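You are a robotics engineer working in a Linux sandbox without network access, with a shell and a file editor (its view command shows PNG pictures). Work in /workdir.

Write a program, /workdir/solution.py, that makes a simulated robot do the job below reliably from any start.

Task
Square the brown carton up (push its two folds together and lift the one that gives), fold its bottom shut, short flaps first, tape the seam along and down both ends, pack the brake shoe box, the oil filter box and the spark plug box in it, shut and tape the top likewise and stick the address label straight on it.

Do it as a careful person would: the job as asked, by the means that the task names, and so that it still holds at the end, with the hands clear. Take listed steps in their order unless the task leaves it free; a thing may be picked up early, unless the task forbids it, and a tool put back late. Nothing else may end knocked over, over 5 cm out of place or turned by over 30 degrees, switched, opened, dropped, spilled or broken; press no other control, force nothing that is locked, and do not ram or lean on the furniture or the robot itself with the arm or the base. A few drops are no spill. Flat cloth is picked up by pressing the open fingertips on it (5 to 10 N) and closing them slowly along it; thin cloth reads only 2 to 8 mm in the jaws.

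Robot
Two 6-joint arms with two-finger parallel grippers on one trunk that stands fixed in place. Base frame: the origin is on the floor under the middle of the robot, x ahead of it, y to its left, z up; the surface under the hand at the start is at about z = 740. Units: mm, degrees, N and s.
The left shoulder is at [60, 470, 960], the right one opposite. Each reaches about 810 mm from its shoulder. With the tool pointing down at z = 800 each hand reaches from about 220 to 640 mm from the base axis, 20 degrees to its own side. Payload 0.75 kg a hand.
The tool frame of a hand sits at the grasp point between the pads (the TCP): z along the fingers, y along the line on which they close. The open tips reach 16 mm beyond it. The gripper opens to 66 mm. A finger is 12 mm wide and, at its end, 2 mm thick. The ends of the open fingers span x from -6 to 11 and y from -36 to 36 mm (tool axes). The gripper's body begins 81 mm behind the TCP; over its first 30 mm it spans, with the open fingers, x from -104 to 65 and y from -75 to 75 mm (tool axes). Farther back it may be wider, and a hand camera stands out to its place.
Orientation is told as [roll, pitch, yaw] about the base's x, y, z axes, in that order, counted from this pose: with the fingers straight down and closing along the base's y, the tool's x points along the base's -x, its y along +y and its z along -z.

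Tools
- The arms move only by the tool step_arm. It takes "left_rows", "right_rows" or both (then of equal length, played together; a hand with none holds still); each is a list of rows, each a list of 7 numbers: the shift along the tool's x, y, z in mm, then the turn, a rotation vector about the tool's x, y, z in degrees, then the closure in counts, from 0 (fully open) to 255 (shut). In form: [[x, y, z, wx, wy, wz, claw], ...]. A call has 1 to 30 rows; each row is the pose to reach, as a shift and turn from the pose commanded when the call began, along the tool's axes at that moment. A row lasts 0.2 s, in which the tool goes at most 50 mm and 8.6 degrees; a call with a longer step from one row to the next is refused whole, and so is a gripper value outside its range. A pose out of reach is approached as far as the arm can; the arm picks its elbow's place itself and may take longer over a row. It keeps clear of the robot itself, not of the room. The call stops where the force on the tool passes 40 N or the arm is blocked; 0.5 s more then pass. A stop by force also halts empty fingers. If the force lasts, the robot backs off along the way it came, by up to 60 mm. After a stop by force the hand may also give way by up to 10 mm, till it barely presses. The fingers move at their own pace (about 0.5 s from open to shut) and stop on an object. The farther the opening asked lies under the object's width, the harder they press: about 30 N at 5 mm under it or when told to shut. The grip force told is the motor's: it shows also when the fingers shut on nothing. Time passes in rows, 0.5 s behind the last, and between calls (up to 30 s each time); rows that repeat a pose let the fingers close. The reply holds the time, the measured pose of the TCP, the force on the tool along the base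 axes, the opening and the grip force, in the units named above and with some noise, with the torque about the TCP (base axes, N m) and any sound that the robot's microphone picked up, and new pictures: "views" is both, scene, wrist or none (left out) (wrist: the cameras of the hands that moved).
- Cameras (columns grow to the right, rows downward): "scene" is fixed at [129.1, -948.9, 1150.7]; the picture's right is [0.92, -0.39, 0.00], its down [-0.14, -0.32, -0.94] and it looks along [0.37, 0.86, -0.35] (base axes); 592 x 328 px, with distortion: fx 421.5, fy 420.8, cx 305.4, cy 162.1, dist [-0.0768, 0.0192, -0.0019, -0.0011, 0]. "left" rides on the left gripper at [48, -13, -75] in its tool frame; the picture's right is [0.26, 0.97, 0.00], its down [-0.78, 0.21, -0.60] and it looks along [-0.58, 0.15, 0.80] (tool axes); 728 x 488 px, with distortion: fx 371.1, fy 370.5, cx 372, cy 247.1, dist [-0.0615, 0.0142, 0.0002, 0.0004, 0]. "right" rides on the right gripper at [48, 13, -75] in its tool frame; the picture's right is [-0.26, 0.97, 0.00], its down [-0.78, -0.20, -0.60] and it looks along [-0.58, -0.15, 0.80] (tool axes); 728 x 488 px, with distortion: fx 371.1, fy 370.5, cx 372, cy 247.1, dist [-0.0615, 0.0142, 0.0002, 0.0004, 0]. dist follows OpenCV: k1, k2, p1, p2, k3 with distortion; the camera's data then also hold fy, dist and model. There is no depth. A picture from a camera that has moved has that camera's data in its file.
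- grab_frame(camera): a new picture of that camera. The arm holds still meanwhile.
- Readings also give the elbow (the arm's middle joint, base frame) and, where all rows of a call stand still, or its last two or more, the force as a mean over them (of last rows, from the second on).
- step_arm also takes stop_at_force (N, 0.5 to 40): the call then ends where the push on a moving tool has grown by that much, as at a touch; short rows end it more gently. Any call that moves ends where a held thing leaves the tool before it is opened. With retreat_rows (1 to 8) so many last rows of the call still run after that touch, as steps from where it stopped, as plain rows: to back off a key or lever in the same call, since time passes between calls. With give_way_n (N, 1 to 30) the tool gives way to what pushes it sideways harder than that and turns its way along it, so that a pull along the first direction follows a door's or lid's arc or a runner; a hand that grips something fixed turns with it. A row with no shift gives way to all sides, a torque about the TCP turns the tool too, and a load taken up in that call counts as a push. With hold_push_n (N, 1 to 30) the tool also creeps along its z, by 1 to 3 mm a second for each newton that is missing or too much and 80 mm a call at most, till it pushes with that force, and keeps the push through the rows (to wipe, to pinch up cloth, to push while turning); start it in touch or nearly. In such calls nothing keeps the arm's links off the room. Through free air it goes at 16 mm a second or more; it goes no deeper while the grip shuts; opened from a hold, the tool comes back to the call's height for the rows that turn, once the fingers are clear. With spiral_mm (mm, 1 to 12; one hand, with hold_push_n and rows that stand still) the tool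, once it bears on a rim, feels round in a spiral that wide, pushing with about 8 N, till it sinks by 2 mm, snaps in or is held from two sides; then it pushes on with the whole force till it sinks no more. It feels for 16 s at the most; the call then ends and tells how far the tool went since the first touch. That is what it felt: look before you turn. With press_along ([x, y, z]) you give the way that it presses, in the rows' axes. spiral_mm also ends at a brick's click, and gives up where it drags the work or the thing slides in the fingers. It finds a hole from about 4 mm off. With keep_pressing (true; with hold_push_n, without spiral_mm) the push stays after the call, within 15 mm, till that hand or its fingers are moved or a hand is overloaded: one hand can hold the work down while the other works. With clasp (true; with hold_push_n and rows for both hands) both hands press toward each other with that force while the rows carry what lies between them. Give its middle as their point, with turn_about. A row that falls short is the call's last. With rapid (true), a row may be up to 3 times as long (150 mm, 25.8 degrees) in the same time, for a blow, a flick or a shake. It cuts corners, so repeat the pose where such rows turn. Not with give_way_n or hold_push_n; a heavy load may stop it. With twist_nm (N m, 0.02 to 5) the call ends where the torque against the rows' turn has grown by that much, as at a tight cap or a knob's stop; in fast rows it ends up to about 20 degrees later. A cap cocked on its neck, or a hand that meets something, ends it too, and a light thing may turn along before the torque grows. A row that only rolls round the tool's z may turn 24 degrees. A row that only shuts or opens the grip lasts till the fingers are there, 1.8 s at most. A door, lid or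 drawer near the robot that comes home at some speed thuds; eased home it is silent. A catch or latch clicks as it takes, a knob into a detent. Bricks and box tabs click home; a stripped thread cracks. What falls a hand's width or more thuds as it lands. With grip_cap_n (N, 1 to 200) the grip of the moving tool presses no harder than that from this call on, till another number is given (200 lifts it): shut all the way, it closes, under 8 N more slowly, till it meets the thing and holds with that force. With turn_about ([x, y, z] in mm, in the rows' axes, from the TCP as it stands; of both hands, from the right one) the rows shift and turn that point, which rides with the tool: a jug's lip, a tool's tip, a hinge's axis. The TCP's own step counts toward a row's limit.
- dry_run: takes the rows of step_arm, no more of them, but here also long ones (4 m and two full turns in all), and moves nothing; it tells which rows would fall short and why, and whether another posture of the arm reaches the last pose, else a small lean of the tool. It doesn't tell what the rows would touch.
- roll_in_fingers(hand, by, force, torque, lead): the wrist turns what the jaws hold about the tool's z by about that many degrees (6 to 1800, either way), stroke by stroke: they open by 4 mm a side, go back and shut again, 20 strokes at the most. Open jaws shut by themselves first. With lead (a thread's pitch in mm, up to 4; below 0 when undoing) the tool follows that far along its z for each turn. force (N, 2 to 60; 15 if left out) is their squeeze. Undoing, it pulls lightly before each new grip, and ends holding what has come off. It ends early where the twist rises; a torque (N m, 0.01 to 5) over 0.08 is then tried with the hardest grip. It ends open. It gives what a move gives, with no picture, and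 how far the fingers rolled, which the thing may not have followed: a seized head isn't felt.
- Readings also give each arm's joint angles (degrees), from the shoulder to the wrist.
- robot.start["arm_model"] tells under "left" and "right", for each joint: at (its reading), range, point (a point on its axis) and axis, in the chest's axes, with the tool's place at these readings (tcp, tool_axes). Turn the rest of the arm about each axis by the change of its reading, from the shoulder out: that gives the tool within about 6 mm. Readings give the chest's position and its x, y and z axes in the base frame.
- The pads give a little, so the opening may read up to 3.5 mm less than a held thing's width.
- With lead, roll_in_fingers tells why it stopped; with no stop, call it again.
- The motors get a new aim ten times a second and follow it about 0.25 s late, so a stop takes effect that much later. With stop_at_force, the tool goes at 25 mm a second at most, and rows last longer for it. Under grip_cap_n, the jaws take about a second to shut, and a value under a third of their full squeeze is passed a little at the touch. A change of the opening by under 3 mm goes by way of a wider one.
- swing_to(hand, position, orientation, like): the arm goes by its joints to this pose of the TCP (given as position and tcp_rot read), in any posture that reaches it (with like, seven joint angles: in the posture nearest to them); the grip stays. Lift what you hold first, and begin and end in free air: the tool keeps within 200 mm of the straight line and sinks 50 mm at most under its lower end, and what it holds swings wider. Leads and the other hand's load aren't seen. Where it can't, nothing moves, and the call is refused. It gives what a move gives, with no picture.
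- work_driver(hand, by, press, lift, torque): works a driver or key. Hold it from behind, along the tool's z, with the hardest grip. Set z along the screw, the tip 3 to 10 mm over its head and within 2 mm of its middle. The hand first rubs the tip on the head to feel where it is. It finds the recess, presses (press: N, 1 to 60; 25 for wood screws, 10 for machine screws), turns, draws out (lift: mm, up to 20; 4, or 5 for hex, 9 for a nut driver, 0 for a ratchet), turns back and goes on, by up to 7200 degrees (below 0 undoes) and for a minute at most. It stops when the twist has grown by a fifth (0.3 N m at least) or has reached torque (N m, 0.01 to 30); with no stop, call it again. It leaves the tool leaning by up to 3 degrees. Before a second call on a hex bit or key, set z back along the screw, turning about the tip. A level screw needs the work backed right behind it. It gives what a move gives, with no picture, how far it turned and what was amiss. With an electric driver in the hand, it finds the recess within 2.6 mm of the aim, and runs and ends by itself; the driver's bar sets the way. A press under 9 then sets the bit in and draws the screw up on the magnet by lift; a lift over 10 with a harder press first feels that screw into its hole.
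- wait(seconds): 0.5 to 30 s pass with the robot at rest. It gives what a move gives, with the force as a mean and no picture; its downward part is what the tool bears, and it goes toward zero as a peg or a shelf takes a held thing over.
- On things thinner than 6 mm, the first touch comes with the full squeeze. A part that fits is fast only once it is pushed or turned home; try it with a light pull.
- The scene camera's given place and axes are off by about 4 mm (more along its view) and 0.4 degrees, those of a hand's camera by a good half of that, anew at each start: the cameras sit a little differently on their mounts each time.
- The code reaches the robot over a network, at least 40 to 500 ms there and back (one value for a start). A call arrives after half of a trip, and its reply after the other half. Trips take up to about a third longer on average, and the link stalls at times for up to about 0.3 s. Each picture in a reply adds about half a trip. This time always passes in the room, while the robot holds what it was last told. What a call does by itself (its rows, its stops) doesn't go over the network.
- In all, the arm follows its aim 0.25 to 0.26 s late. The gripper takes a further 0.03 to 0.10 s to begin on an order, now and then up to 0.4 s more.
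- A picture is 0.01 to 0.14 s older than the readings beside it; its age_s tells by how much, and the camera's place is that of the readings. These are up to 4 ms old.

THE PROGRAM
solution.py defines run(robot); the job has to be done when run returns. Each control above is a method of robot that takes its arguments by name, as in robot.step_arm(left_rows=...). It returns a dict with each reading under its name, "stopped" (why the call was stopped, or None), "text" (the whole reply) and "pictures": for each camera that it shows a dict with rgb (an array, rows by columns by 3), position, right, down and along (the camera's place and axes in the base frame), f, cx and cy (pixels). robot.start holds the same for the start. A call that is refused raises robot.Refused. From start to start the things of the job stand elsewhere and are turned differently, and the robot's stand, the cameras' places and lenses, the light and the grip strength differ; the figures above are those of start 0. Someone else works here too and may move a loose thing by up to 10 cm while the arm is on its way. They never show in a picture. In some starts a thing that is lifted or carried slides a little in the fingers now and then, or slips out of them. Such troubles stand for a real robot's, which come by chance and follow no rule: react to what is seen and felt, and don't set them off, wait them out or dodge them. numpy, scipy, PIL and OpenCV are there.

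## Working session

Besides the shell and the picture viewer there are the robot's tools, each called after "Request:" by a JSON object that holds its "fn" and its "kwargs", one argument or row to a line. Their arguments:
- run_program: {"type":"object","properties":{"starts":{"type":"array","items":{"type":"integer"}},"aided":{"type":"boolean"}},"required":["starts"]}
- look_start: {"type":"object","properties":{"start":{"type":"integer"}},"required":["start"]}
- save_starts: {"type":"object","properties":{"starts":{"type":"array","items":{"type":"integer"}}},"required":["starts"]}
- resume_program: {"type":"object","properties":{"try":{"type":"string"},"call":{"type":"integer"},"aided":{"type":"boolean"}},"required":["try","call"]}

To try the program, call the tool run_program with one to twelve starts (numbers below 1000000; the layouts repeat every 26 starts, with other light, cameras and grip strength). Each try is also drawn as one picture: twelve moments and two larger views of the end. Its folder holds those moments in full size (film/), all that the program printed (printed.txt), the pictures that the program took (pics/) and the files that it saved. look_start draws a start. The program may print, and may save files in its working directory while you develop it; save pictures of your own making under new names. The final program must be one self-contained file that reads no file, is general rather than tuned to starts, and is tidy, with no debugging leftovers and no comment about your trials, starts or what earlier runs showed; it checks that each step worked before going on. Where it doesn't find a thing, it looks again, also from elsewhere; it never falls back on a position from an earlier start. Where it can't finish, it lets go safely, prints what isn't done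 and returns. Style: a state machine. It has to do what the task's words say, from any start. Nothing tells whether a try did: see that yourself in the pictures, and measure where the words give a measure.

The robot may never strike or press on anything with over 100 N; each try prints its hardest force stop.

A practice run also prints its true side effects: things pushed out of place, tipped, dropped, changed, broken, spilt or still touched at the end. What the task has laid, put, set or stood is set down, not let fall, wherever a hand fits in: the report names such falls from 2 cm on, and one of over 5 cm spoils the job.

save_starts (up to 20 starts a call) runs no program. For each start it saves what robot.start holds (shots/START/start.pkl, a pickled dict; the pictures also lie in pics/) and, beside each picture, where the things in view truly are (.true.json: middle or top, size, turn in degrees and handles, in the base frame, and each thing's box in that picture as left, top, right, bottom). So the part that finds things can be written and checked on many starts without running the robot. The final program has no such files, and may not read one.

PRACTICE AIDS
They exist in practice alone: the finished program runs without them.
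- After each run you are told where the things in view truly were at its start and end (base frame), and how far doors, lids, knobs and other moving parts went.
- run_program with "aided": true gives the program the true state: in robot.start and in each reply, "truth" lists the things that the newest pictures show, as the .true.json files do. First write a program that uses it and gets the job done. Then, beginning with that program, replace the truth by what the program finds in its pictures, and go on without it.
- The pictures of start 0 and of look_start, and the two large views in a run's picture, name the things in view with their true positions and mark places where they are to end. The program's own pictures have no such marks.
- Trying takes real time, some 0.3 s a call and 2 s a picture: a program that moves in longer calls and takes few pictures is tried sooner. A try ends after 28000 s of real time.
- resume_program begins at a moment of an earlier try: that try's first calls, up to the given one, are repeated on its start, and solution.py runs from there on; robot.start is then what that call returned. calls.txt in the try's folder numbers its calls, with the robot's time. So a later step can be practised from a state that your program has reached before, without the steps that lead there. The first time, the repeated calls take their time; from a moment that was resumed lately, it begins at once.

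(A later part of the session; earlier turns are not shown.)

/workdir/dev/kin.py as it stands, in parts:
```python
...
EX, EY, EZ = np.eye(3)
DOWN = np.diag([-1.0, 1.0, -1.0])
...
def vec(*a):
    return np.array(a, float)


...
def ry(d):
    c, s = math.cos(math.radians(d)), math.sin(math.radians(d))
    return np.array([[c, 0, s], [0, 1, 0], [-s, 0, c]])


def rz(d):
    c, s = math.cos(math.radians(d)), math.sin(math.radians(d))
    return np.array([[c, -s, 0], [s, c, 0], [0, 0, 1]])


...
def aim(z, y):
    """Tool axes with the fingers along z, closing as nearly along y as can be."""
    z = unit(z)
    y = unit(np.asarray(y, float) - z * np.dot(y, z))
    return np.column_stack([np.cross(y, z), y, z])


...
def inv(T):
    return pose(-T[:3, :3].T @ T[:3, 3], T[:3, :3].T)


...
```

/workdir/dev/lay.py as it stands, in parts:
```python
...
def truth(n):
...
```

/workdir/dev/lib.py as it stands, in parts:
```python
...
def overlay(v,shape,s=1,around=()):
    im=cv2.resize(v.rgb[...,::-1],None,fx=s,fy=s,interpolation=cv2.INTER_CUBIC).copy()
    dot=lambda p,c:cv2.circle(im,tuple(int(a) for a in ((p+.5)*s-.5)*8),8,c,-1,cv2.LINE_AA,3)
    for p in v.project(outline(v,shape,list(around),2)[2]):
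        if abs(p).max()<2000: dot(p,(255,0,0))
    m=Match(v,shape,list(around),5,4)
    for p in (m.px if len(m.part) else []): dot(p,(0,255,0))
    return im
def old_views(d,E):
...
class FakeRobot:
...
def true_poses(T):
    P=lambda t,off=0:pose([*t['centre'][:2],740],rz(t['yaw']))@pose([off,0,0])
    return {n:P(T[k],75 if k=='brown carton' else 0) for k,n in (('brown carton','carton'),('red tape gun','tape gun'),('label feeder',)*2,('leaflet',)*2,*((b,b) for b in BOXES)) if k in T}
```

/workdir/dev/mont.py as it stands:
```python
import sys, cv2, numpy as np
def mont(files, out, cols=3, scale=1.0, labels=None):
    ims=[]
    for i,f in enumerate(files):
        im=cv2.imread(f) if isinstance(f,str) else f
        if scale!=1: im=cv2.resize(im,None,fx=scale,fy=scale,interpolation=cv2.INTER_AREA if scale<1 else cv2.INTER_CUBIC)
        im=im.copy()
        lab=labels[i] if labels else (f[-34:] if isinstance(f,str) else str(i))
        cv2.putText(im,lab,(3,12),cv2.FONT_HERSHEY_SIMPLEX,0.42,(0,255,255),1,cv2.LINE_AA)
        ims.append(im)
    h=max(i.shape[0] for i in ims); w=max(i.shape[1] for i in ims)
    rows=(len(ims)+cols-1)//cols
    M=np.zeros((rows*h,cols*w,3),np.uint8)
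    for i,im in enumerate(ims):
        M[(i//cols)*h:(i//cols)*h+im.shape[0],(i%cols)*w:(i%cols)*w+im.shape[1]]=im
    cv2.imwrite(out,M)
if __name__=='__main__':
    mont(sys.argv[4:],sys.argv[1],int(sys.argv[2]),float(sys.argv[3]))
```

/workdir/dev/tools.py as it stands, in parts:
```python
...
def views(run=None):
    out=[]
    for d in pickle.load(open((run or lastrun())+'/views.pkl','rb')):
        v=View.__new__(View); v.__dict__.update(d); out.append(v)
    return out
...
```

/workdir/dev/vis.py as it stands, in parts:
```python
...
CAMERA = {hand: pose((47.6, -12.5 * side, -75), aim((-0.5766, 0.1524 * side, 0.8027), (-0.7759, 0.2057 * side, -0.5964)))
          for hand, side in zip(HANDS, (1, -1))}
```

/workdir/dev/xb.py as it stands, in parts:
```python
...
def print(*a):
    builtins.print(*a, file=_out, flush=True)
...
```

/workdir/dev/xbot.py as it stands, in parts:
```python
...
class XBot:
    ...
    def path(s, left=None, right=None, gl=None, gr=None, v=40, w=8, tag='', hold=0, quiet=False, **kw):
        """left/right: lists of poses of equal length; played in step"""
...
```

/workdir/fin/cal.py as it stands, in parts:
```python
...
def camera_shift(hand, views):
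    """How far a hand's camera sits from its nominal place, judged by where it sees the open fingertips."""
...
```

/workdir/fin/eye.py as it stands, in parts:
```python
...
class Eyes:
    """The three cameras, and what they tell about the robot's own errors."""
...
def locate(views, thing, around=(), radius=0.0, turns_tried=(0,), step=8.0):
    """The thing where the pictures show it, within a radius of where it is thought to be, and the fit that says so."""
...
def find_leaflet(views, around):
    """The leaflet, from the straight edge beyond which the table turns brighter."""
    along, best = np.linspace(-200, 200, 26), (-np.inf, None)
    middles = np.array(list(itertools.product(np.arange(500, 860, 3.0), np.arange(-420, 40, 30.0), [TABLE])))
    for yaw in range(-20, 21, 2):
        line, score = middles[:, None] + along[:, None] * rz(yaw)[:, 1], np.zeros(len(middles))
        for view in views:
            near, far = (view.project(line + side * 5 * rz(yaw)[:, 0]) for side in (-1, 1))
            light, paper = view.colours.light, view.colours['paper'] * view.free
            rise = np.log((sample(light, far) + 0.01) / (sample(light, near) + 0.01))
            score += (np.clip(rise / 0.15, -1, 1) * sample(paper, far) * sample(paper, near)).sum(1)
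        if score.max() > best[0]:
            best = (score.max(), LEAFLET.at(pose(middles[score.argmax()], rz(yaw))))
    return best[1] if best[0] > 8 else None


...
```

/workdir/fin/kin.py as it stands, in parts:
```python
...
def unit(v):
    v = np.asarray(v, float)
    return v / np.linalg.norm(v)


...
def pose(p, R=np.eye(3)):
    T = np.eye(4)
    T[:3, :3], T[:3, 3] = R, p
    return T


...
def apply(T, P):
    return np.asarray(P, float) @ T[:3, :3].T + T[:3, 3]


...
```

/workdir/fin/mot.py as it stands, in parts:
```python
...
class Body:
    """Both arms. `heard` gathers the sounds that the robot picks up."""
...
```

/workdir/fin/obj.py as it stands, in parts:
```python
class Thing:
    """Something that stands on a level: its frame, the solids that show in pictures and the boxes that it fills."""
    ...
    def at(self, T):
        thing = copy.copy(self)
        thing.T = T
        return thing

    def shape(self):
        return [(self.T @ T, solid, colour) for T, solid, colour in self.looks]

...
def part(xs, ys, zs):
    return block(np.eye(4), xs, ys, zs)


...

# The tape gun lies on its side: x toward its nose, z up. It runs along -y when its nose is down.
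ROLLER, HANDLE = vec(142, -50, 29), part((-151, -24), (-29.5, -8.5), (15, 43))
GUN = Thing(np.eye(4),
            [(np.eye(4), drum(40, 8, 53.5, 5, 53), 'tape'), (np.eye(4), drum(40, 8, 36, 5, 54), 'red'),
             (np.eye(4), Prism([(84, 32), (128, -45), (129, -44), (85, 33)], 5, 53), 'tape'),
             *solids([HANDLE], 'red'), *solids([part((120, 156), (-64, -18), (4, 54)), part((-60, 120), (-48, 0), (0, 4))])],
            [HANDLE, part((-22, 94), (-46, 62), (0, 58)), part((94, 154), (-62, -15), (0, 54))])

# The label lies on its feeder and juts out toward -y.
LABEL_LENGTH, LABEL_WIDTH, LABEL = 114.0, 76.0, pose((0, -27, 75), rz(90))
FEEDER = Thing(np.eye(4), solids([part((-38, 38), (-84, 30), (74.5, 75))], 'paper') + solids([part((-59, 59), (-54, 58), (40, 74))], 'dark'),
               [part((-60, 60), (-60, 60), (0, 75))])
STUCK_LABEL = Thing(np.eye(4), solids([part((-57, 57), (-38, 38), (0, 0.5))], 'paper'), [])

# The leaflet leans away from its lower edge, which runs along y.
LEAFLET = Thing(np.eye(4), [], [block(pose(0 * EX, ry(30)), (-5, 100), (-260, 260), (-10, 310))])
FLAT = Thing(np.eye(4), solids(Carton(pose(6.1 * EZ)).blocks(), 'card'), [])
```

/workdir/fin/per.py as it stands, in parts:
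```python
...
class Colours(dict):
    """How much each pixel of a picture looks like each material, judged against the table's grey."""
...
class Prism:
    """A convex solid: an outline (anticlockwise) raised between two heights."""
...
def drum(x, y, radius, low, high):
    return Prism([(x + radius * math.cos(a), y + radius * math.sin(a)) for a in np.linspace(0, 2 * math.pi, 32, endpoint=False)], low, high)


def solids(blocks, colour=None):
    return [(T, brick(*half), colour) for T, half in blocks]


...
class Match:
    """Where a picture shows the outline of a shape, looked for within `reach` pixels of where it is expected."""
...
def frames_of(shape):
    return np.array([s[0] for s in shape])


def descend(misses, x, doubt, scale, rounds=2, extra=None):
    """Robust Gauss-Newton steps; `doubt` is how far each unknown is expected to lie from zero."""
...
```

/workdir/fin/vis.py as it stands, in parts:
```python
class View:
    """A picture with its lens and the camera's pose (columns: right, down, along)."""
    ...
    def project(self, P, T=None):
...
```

```bash
cd /workdir/dev; sed -i 's/np.arange(-420, 40, 30.0)/np.arange(-330, 0, 60.0)/' ../fin/eye.py; sed -i 's/(-5, 100), (-260, 260)/(-5, 100), (-320, 320)/' ../fin/obj.py
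cat > t_gun.py <<'E'
exec(open('/workdir/dev/lib.py').read())
def gun(T,x):
    I=T
    return [(T@pose((x[0],x[1],0)),drum(40,8,53.5,5,53),'tape')], 
R=[]
for s in (2,5,6,12,17,20):
    d=glob.glob(f'/workdir/runs/051_*start{s}')[0]; E=Eyes(Body(FakeRobot())); E.errors,E.mount,E.grey,E.clear=pickle.load(open(f'/tmp/eye{s}.pkl','rb'))
    V=old_views(d,E); U=true_poses(pickle.load(open(d+'/truth.pkl','rb')))
    c=locate(V,FLAT.at(U['carton']))[0].T; G=c@inv(U['carton'])@U['tape gun']
    sc=lambda c,s:pose(c)@np.diag([*(1+np.array(s)/100),1])@pose(-vec(*c))
    sh=GUN.at(G).shape(); sh=GUN.at(locate(V,GUN.at(G))[0].T).shape(); M=[m for m in (Match(v,sh,[],4,2) for v in V) if len(m.part)]
    def misses(x):
        F=frames_of(GUN.at(G).shape()); F[0]=F[0]@pose(x[:3])@sc((40,8,29),(x[3],x[3],x[4])); F[1]=F[1]@pose((x[0],x[1],x[5]))@sc((40,8,29),(x[6],x[6],0)); F[2]=F[2]@pose((x[7],0,0)); F[3]=F[3]@pose(x[8:11])@sc((0,0,0),x[11:14])
        return np.concatenate([m.misses(F) for m in M])
    x,e=descend(misses,np.zeros(14),np.full(14,8.),4,3); x,e=descend(misses,x,np.full(14,8.),1,3); print(s,x,np.median(np.abs(misses(x))).round(2))
for d in sorted(glob.glob('/workdir/runs/0[2-4]*')):
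    if os.path.exists(d+'/views.pkl'):
        n=[(o['call'],'red tape gun' in o.get('truth',{})) for o in pickle.load(open(d+'/views.pkl','rb')) if o['camera']=='right' and 15<o.get('width',0)<30]
        if n: print(d[-20:],n)
E
python3 t_gun.py
```

```text
2 [-3.7  1.2  0.2  1.7 -0.9  0.5 -0.7 -1.4 -1.3  2.  -0.6  0.6 -7.2  5.3] 0.4
5 [-5.   1.8  0.3  1.  -1.7  0.8 -2.2 -4.8 -2.2  2.1 -0.3  0.7 -9.1  5.6] 0.31
6 [-3.7  1.4  0.3  0.7 -0.2  1.  -2.9 -2.3  0.3  1.8 -0.3  1.1 -7.4  5.1] 0.22
12 [-1.6 -0.2 -0.1  1.3  0.1  0.2  0.2 -0.4  1.5 -0.1 -0.2  0.7 -6.7  5. ] 0.32
17 [-2.1  1.6  0.8  0.6 -0.1  1.2 -1.2  0.9  1.3  0.6  0.1 -0.9  0.1  5.5] 0.3
20 [-3.9  1.9  0.5  0.6  0.1  0.5 -2.3 -3.6 -0.4  2.3 -0.3  1.6 -6.3  4.3] 0.23
dir/runs/030_start11 [(121, True), (128, True)]
dir/runs/040_start11 [(168, True), (172, True)]
```

```bash
cd /workdir/dev; python3 - <<'E'
s=open('../fin/obj.py').read()
s=s.replace("part((-151, -24), (-29.5, -8.5), (15, 43))","part((-152, -24), (-26, -6), (15.5, 45))").replace("drum(40, 8, 53.5, 5, 53)","drum(36.5, 9.4, 54, 5, 53)").replace("drum(40, 8, 36, 5, 54)","drum(36.5, 9.4, 35.4, 5, 54.7)").replace("[(84, 32), (128, -45), (129, -44), (85, 33)]","[(82, 32), (126, -45), (127, -44), (83, 33)]").replace("part((-22, 94), (-46, 62), (0, 58))","part((-22, 94), (-46, 64), (0, 58))")
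open('../fin/obj.py','w').write(s)
E
cat > t_gun2.py <<'E'
exec(open('/workdir/dev/lib.py').read())
for s in (2,5,6,12,17,20):
    d=glob.glob(f'/workdir/runs/051_*start{s}')[0]; E=Eyes(Body(FakeRobot())); E.errors,E.mount,E.grey,E.clear=pickle.load(open(f'/tmp/eye{s}.pkl','rb'))
    V=old_views(d,E); U=true_poses(pickle.load(open(d+'/truth.pkl','rb')))
    G,f=locate(V,GUN.at(U['tape gun'])); R=Thing(G.T,[(np.eye(4),drum(142,-50,12,30,54),'dark')],[]); 
    r,g=locate(V[:12],R,GUN.at(G.T).shape()[:3]); print(s,round(f.support,2),apply(inv(G.T)@r.T,ROLLER),g.count)
ims=[]
for d in ('030','040'):
    for o in pickle.load(open(f'/workdir/runs/{d}_start11/views.pkl','rb')):
        if o['camera']=='right' and 15<o['width']<30:
            v=View.__new__(View); v.__dict__.update(o); v.keen=1; v.robot=[]; v.colours=Colours(v.rgb); v.free=np.ones((v.h,v.w),np.float32)
            t=v.truth['red tape gun']; A=inv(v.tool); c,h=apply(A,t['centre']),apply(A,t['handles'][0])
            dd=unit(c-h); beta=math.degrees(math.atan2(dd[2],-dd[0])); play=math.degrees(math.asin(dd[1]))-10.3
            G=(ry(-beta)@DOWN).T@rz(play); G=pose(c-G@vec(0,0,29),G); print(beta,play,inv(G)[:3,3],t)
            ims.append(overlay(v,GUN.at(v.tool@G).shape()))
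mont(ims,'/workdir/view/a.png',2,1)
E
python3 t_gun2.py
```

```text
2 0.78 [141.1 -51.9  29. ] 37
5 0.82 [141.2 -50.2  29. ] 25
6 0.86 [141.6 -51.7  29. ] 40
12 0.77 [140.9 -51.8  29. ] 50
17 0.8 [140.4 -52.3  29. ] 20
20 0.89 [141.1 -50.7  29. ] 56
92.51462870271848 0.8381003421608781 [-126.7  -20.2   17.2] {'name': 'red tape gun', 'centre': [267.0, -362.0, 985.0], 'size': [307.0, 125.0, 58.0], 'yaw': 52.0, 'tilt': 91, 'foot_top_z': [819.0, 1151.0], 'handles': [[258.0, -373.0, 1079.0]]}
92.75524197189633 7.484636564100057 [-126.   -18.6   18. ] {'name': 'red tape gun', 'centre': [299.0, -322.0, 1051.0], 'size': [307.0, 125.0, 58.0], 'yaw': -42.0, 'tilt': 91, 'foot_top_z': [897.0, 1205.0], 'handles': [[308.0, -307.0, 1144.0]]}
80.73045413673209 -6.073452146017969 [-105.6  -12.1   31. ] {'name': 'red tape gun', 'centre': [220.0, -230.0, 978.0], 'size': [307.0, 125.0, 58.0], 'yaw': 54.0, 'tilt': 89, 'foot_top_z': [826.0, 1130.0], 'handles': [[174.0, -294.0, 1031.0]]}
81.21060045123023 -6.177491043753552 [-105.6  -12.1   30.6] {'name': 'red tape gun', 'centre': [219.0, -230.0, 976.0], 'size': [307.0, 125.0, 58.0], 'yaw': 54.0, 'tilt': 89, 'foot_top_z': [824.0, 1128.0], 'handles': [[174.0, -294.0, 1029.0]]}
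```

View /workdir/view/a.png

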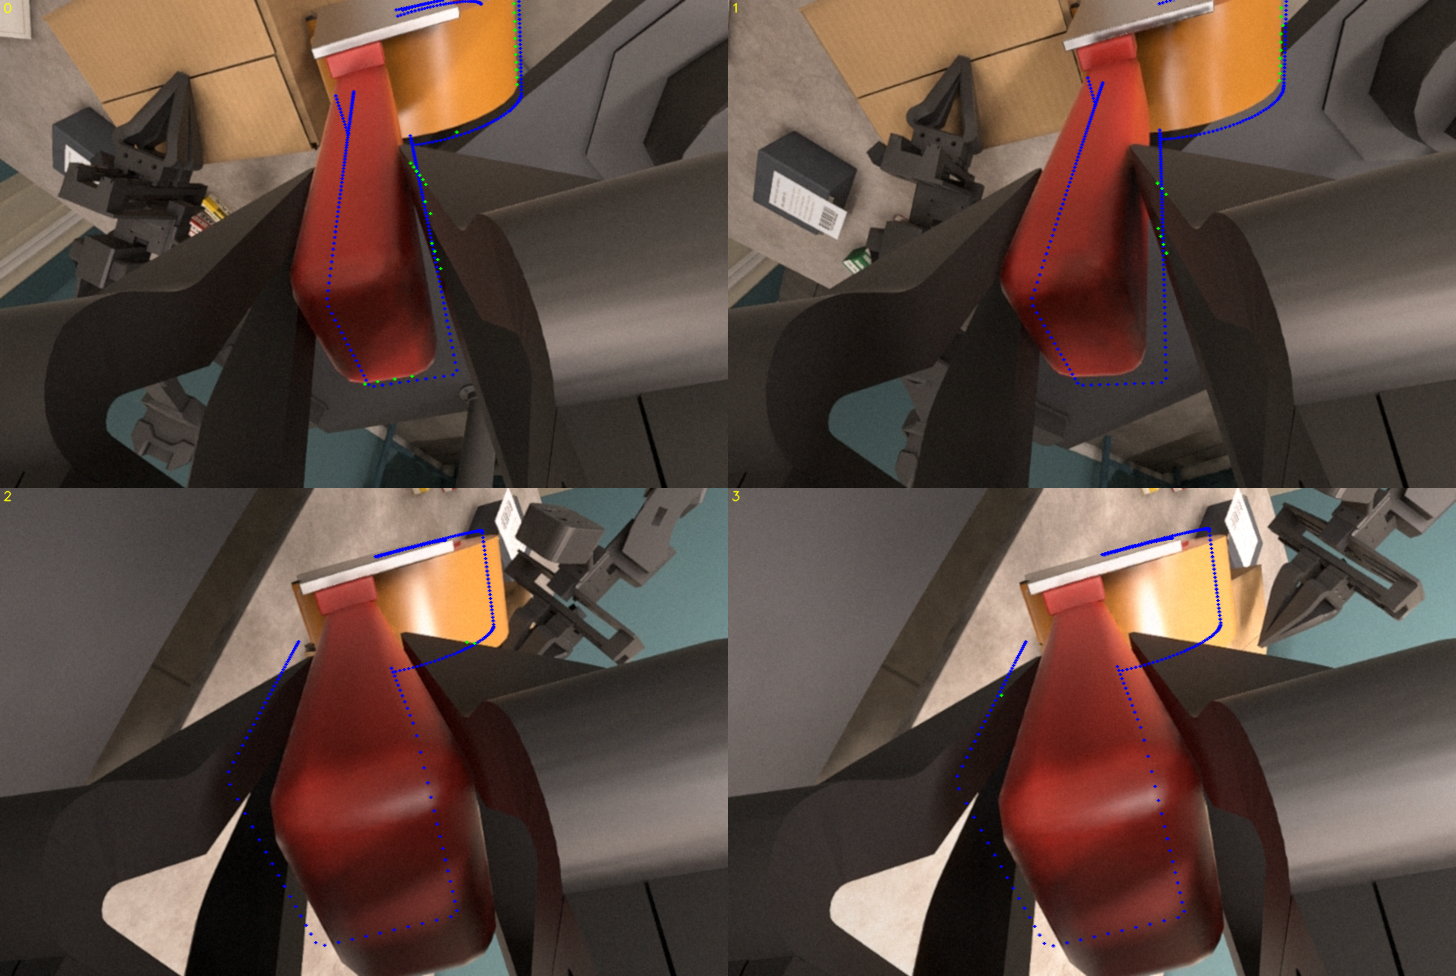

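```bash
cd /workdir/dev; python3 - <<'E'
s=open('../fin/obj.py').read()
a=s.index('# The tape gun'); b=s.index('# The label lies')
s=s[:a]+'''# The tape gun lies on its side: x toward its nose, z up. It runs along -y when its nose is down.
ROLLER, HANDLE_MIDDLE = vec(141, -51, 29), vec(-88, -16, 30)
ROUNDED = [(7 * np.sign(math.cos(a)) + 4 * math.cos(a), 12 * np.sign(math.sin(a)) + 4 * math.sin(a))
           for a in np.radians([90 * k + d for k in range(4) for d in (2, 30, 60, 88)])]
GUN = Thing(np.eye(4),
            [(np.eye(4), drum(36.5, 9.4, 54, 5, 53), 'tape'), (np.eye(4), drum(36.5, 9.4, 35.4, 5, 54.7), 'red'),
             (np.eye(4), Prism([(82, 32), (126, -45), (127, -44), (83, 33)], 5, 53), 'tape'),
             (pose(HANDLE_MIDDLE, aim(EX, EZ)), Prism(ROUNDED, -64.5, 64.5), 'red'),
             *solids([part((120, 156), (-64, -18), (4, 54)), part((-60, 120), (-48, 0), (0, 4))])],
            [part((-153, -22), (-27, -5), (14, 46)), part((-22, 94), (-46, 64), (0, 58)), part((94, 154), (-63, -15), (0, 54))])


def gun_in_hand(hold):
    """The gun's frame in tool axes. `hold`: where the handle is gripped (along, across, up), its hang and its play."""
    along, across, up, hang, play = hold
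    return inv(pose((along, HANDLE_MIDDLE[1] + across + 0.3 * play, up), rz(-play) @ ry(-hang) @ DOWN))


'''+s[b:]
open('../fin/obj.py','w').write(s)
open('../fin/eye.py','a').write('''

def fit_hold(view, tool, width, hold, doubt):
    """How the gun sits in the right hand, from that hand's picture."""
    view.free = np.ones((view.h, view.w), np.float32)
    for side in (-1, 1):
        finger = [(x, side * (width / 2 + y), z) for x, y, z in ((9, 2, 16), (-2, 0, 16), (27, 30, -45), (27, 9, -45), (-20, 9, -45))]
        cv2.fillConvexPoly(view.free, cv2.convexHull(view.project(apply(tool, finger)).astype(np.int32)), 0)

    def shape(x):
        return GUN.at(tool @ gun_in_hand(hold + x)).shape()

    starts = [vec(0, 0, 0, hang, play) * np.array(doubt) for hang in (0, -1, 1) for play in (0, -1, 1)]
    fit = max((Fit([view], shape, doubt, (), (40, 25, 14, 8, 5), 1.5, start) for start in starts), key=lambda fit: fit.count)
    return hold + fit.x, fit
''')
E
cat > t_gun2.py <<'E'
exec(open('/workdir/dev/lib.py').read())
ims=[]; E=Eyes(Body(FakeRobot()))
for d in ('030','040'):
    O=pickle.load(open(f'/workdir/runs/{d}_start11/views.pkl','rb'))
    for o in O:
        if o['camera']=='right' and 15<o['width']<30:
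            v=View.__new__(View); v.__dict__.update(o); v.keen=1; v.robot=[]; v.colours=Colours(v.rgb,vec(.13,.13))
            u=View('right',FakeRobot().start['pictures']['right']); u.colours=Colours(u.rgb); m=pose(camera_shift('right',[u]))@CAMERA['right']; v.T=v.tool@m
            t0=time.time(); h,f=fit_hold(v,v.tool,v.width,vec(-115 if d=='030' else -98,0,28,86,0),[8,.6,5,6,5]); print(h,f.error,f.count,round(f.support,2),round(time.time()-t0,1),m[:3,3])
            G=v.tool@gun_in_hand(h); t=v.truth['red tape gun']; print('   ',apply(inv(G),t['centre']),apply(inv(G),t['handles'][0]))
            ims.append(overlay(v,GUN.at(G).shape()))
mont(ims,'/workdir/view/a.png',2,0.8)
T=pickle.load(open('/workdir/runs/051_start6/truth.pkl','rb'))['red tape gun']; print(apply(inv(pose([*T['centre'][:2],740],rz(T['yaw']))),[T['centre'],T['handles'][0]]))
E
python3 t_gun2.py
```

```text
[-124.1   -0.    26.2   91.3    0.7] [0.3 0.1 0.4 0.2 0.1] 149 0.62 0.7 [ 43.2  13.2 -71.2]
    [ 2.8  4.6 35.4] [-90.7 -12.5  37.4]
[-125.8   -0.7   25.2   91.9    7.6] [0.2 0.1 0.3 0.2 0.1] 171 0.84 0.7 [ 43.2  13.2 -71.2]
    [ 0.4  3.9 34.3] [-92.7 -12.8  35.7]
[-105.9   -0.2   28.8   79.1   -5.1] [0.3 0.1 0.4 0.2 0.1] 72 0.39 0.8 [ 43.2  13.2 -71.2]
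    [-0.2 -7.4 23.7] [-93.9 -22.7  26.4]
[-105.7    0.    28.    81.    -5.2] [0.3 0.5 0.8 0.5 0.5] 33 0.16 0.6 [ 43.2  13.2 -71.2]
    [ 0.1 -7.3 26. ] [-93.2 -22.6  26.3]
[[  0.    0.   29. ]
 [-93.4 -17.   29. ]]
```

View /workdir/view/a.png

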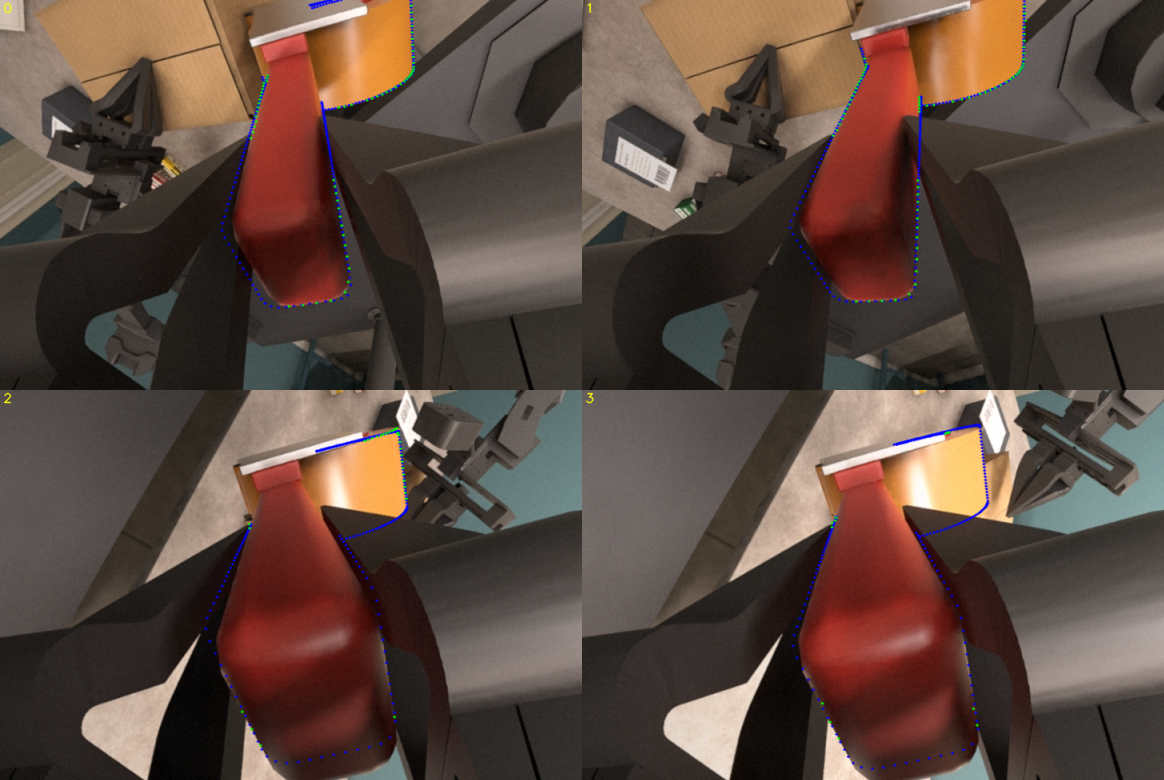

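```bash
cd /workdir; ls; wc -l fin/*.py dev/*.py; cat fin/kin.py
```

```text
__pycache__
dev
fin
pics
runs
shots
solution.py
start0
view
    23 fin/cal.py
   163 fin/eye.py
   183 fin/geo.py
   160 fin/kin.py
   229 fin/mot.py
    67 fin/obj.py
   237 fin/per.py
   120 fin/pln.py
    32 fin/vis.py
    91 dev/ba.py
    10 dev/base.py
    23 dev/cal.py
    23 dev/cal0.py
    43 dev/cal1.py
    25 dev/cal2.py
    16 dev/cal3.py
    38 dev/cal4.py
     6 dev/ck.py
     2 dev/ck_state.py
    44 dev/design.py
    44 dev/dry.py
    14 dev/e_a.py
    24 dev/e_cal.py
    26 dev/e_gun.py
    32 dev/e_gun2.py
    12 dev/e_hand.py
    18 dev/e_s.py
    21 dev/e_sq.py
    27 dev/e_sq2.py
     3 dev/e_sq3.py
    27 dev/e_tape.py
    43 dev/fitcal.py
    20 dev/fitsag.py
   159 dev/geo.py
   148 dev/kin.py
    31 dev/lay.py
    30 dev/lib.py
    18 dev/mont.py
   248 dev/mot.py
    12 dev/nose.py
    33 dev/obj.py
   236 dev/per.py
   103 dev/pln.py
    36 dev/pt.py
    16 dev/sift_test.py
    19 dev/t_gun.py
    13 dev/t_gun2.py
    13 dev/t_survey.py
    27 dev/tools.py
    41 dev/vis.py
   109 dev/xb.py
    75 dev/xbot.py
    64 dev/xc.py
    92 dev/xf.py
    58 dev/xg.py
    31 dev/xs.py
     7 dev/zoom.py
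  3465 total
import contextlib
import copy
import functools
import itertools
import math
import numpy as np
import cv2
from scipy.spatial.transform import Rotation as Rot

HANDS = ('left', 'right')
TABLE = 740.0
EX, EY, EZ = np.eye(3)
DOWN = np.diag([-1.0, 1.0, -1.0])
SIGN = {'left': np.array([-1, 1, 1, -1, 1, -1.0]), 'right': np.ones(6)}
Q_LO = np.array([-175, -104, 2, -175, -105, -175.0])
Q_HI = np.array([175, 70, 178, 175, 126, 175.0])
UPPER, UPPER_BEND, FORE, WRIST = math.hypot(60, 300), math.degrees(math.atan2(60, 300)), 300.0, 199.7


def vec(*a):
    return np.array(a, float)


def unit(v):
    v = np.asarray(v, float)
    return v / np.linalg.norm(v)


def cross(a, b):
    return vec(a[1] * b[2] - a[2] * b[1], a[2] * b[0] - a[0] * b[2], a[0] * b[1] - a[1] * b[0])


def rx(d):
    c, s = math.cos(math.radians(d)), math.sin(math.radians(d))
    return np.array([[1, 0, 0], [0, c, -s], [0, s, c]])


def ry(d):
    c, s = math.cos(math.radians(d)), math.sin(math.radians(d))
    return np.array([[c, 0, s], [0, 1, 0], [-s, 0, c]])


def rz(d):
    c, s = math.cos(math.radians(d)), math.sin(math.radians(d))
    return np.array([[c, -s, 0], [s, c, 0], [0, 0, 1]])


def expm(w):
    """Rotation matrix of a rotation vector in degrees."""
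    return cv2.Rodrigues(np.radians(np.asarray(w, float)))[0]


def logm(R):
    return Rot.from_matrix(R).as_rotvec(degrees=True)


def from_rpy(r):
    return rz(r[2]) @ ry(r[1]) @ rx(r[0]) @ DOWN


def to_rpy(R):
    return Rot.from_matrix(R @ DOWN).as_euler('xyz', degrees=True)


def aim(z, y):
    """Tool axes with the fingers along z, closing as nearly along y as can be."""
    z = unit(z)
    y = unit(np.asarray(y, float) - z * np.dot(y, z))
    return np.array([cross(y, z), y, z]).T


def pose(p, R=np.eye(3)):
    T = np.eye(4)
    T[:3, :3], T[:3, 3] = R, p
    return T


def inv(T):
    return pose(-T[:3, :3].T @ T[:3, 3], T[:3, :3].T)


def apply(T, P):
    return np.asarray(P, float) @ T[:3, :3].T + T[:3, 3]


def wrap(a, period=360.0):
    return (a + period / 2) % period - period / 2


def heading(v):
    return math.degrees(math.atan2(v[1], v[0]))


SHOULDER = {'left': pose((60, 470, 960)), 'right': pose((60, -470, 960))}


def chain(shoulder, q):
    """Tool pose, and a point on and the direction of each joint axis."""
    R1 = shoulder[:3, :3] @ rz(q[0])
    R2 = R1 @ ry(q[1])
    R3 = R2 @ ry(q[2])
    R4 = R3 @ rz(q[3])
    R5 = R4 @ ry(q[4])
    s = shoulder[:3, 3]
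    e = s + R2 @ vec(60, 0, 300)
    w = e + FORE * R3[:, 2]
    T = pose(w + WRIST * R5[:, 2], R5 @ rz(q[5]))
    return T, np.array([s, s, e, w, w, w]), np.array([R1[:, 2], R1[:, 1], R1[:, 1], R3[:, 2], R4[:, 1], R5[:, 2]])


def fk(shoulder, q):
    return chain(shoulder, q)[0]


def ik(shoulder, T, near=None):
    """Joint angles for a tool pose (the wrist's posture nearest to `near`), or None beyond the arm's length."""
    T = inv(shoulder) @ T
    w = T[:3, 3] - WRIST * T[:3, 2]
    r, d = math.hypot(w[0], w[1]), np.linalg.norm(w)
    c = (d * d - UPPER ** 2 - FORE ** 2) / (2 * UPPER * FORE)
    if abs(c) > 1:
        return None
    bend = math.acos(c)
    q1 = math.degrees(math.atan2(w[1], w[0]))
    q2 = math.degrees(math.atan2(r, w[2]) - math.atan2(FORE * math.sin(bend), UPPER + FORE * c)) - UPPER_BEND
    q3 = math.degrees(bend) + UPPER_BEND
    M = (rz(q1) @ ry(q2 + q3)).T @ T[:3, :3]
    q5 = math.degrees(math.acos(min(1, max(-1, M[2, 2]))))
    q4 = math.degrees(math.atan2(M[1, 2], M[0, 2]))
    q6 = math.degrees(math.atan2(M[2, 1], -M[2, 0]))
    a, b = vec(q1, q2, q3, q4, q5, q6), vec(q1, q2, q3, wrap(q4 + 180), -q5, wrap(q6 + 180))
    if near is None:
        return a
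    for q in (a, b):
        q[[3, 5]] = near[[3, 5]] + wrap(q[[3, 5]] - near[[3, 5]])
    return a if np.abs(a - near).sum() <= np.abs(b - near).sum() else b


def slack(q):
    """Degrees left to the nearest joint stop or to the stretched elbow."""
    if q is None:
        return -99.0
    return float(min((q - Q_LO).min(), (Q_HI - q).min(), q[2] - 22))


def joints(hand, reading):
    return np.delete(np.array(reading[hand + '_joint angles'], float), 2) * SIGN[hand]


def read_pose(hand, reading):
    return pose(reading[hand + '_position'], from_rpy(reading[hand + '_tcp_rot']))


def blend(A, B, s):
    return pose(A[:3, 3] + s * (B[:3, 3] - A[:3, 3]), A[:3, :3] @ expm(s * logm(A[:3, :3].T @ B[:3, :3])))


def apart(A, B):
    return float(np.linalg.norm(A[:3, 3] - B[:3, 3])), float(np.linalg.norm(logm(A[:3, :3].T @ B[:3, :3])))
```

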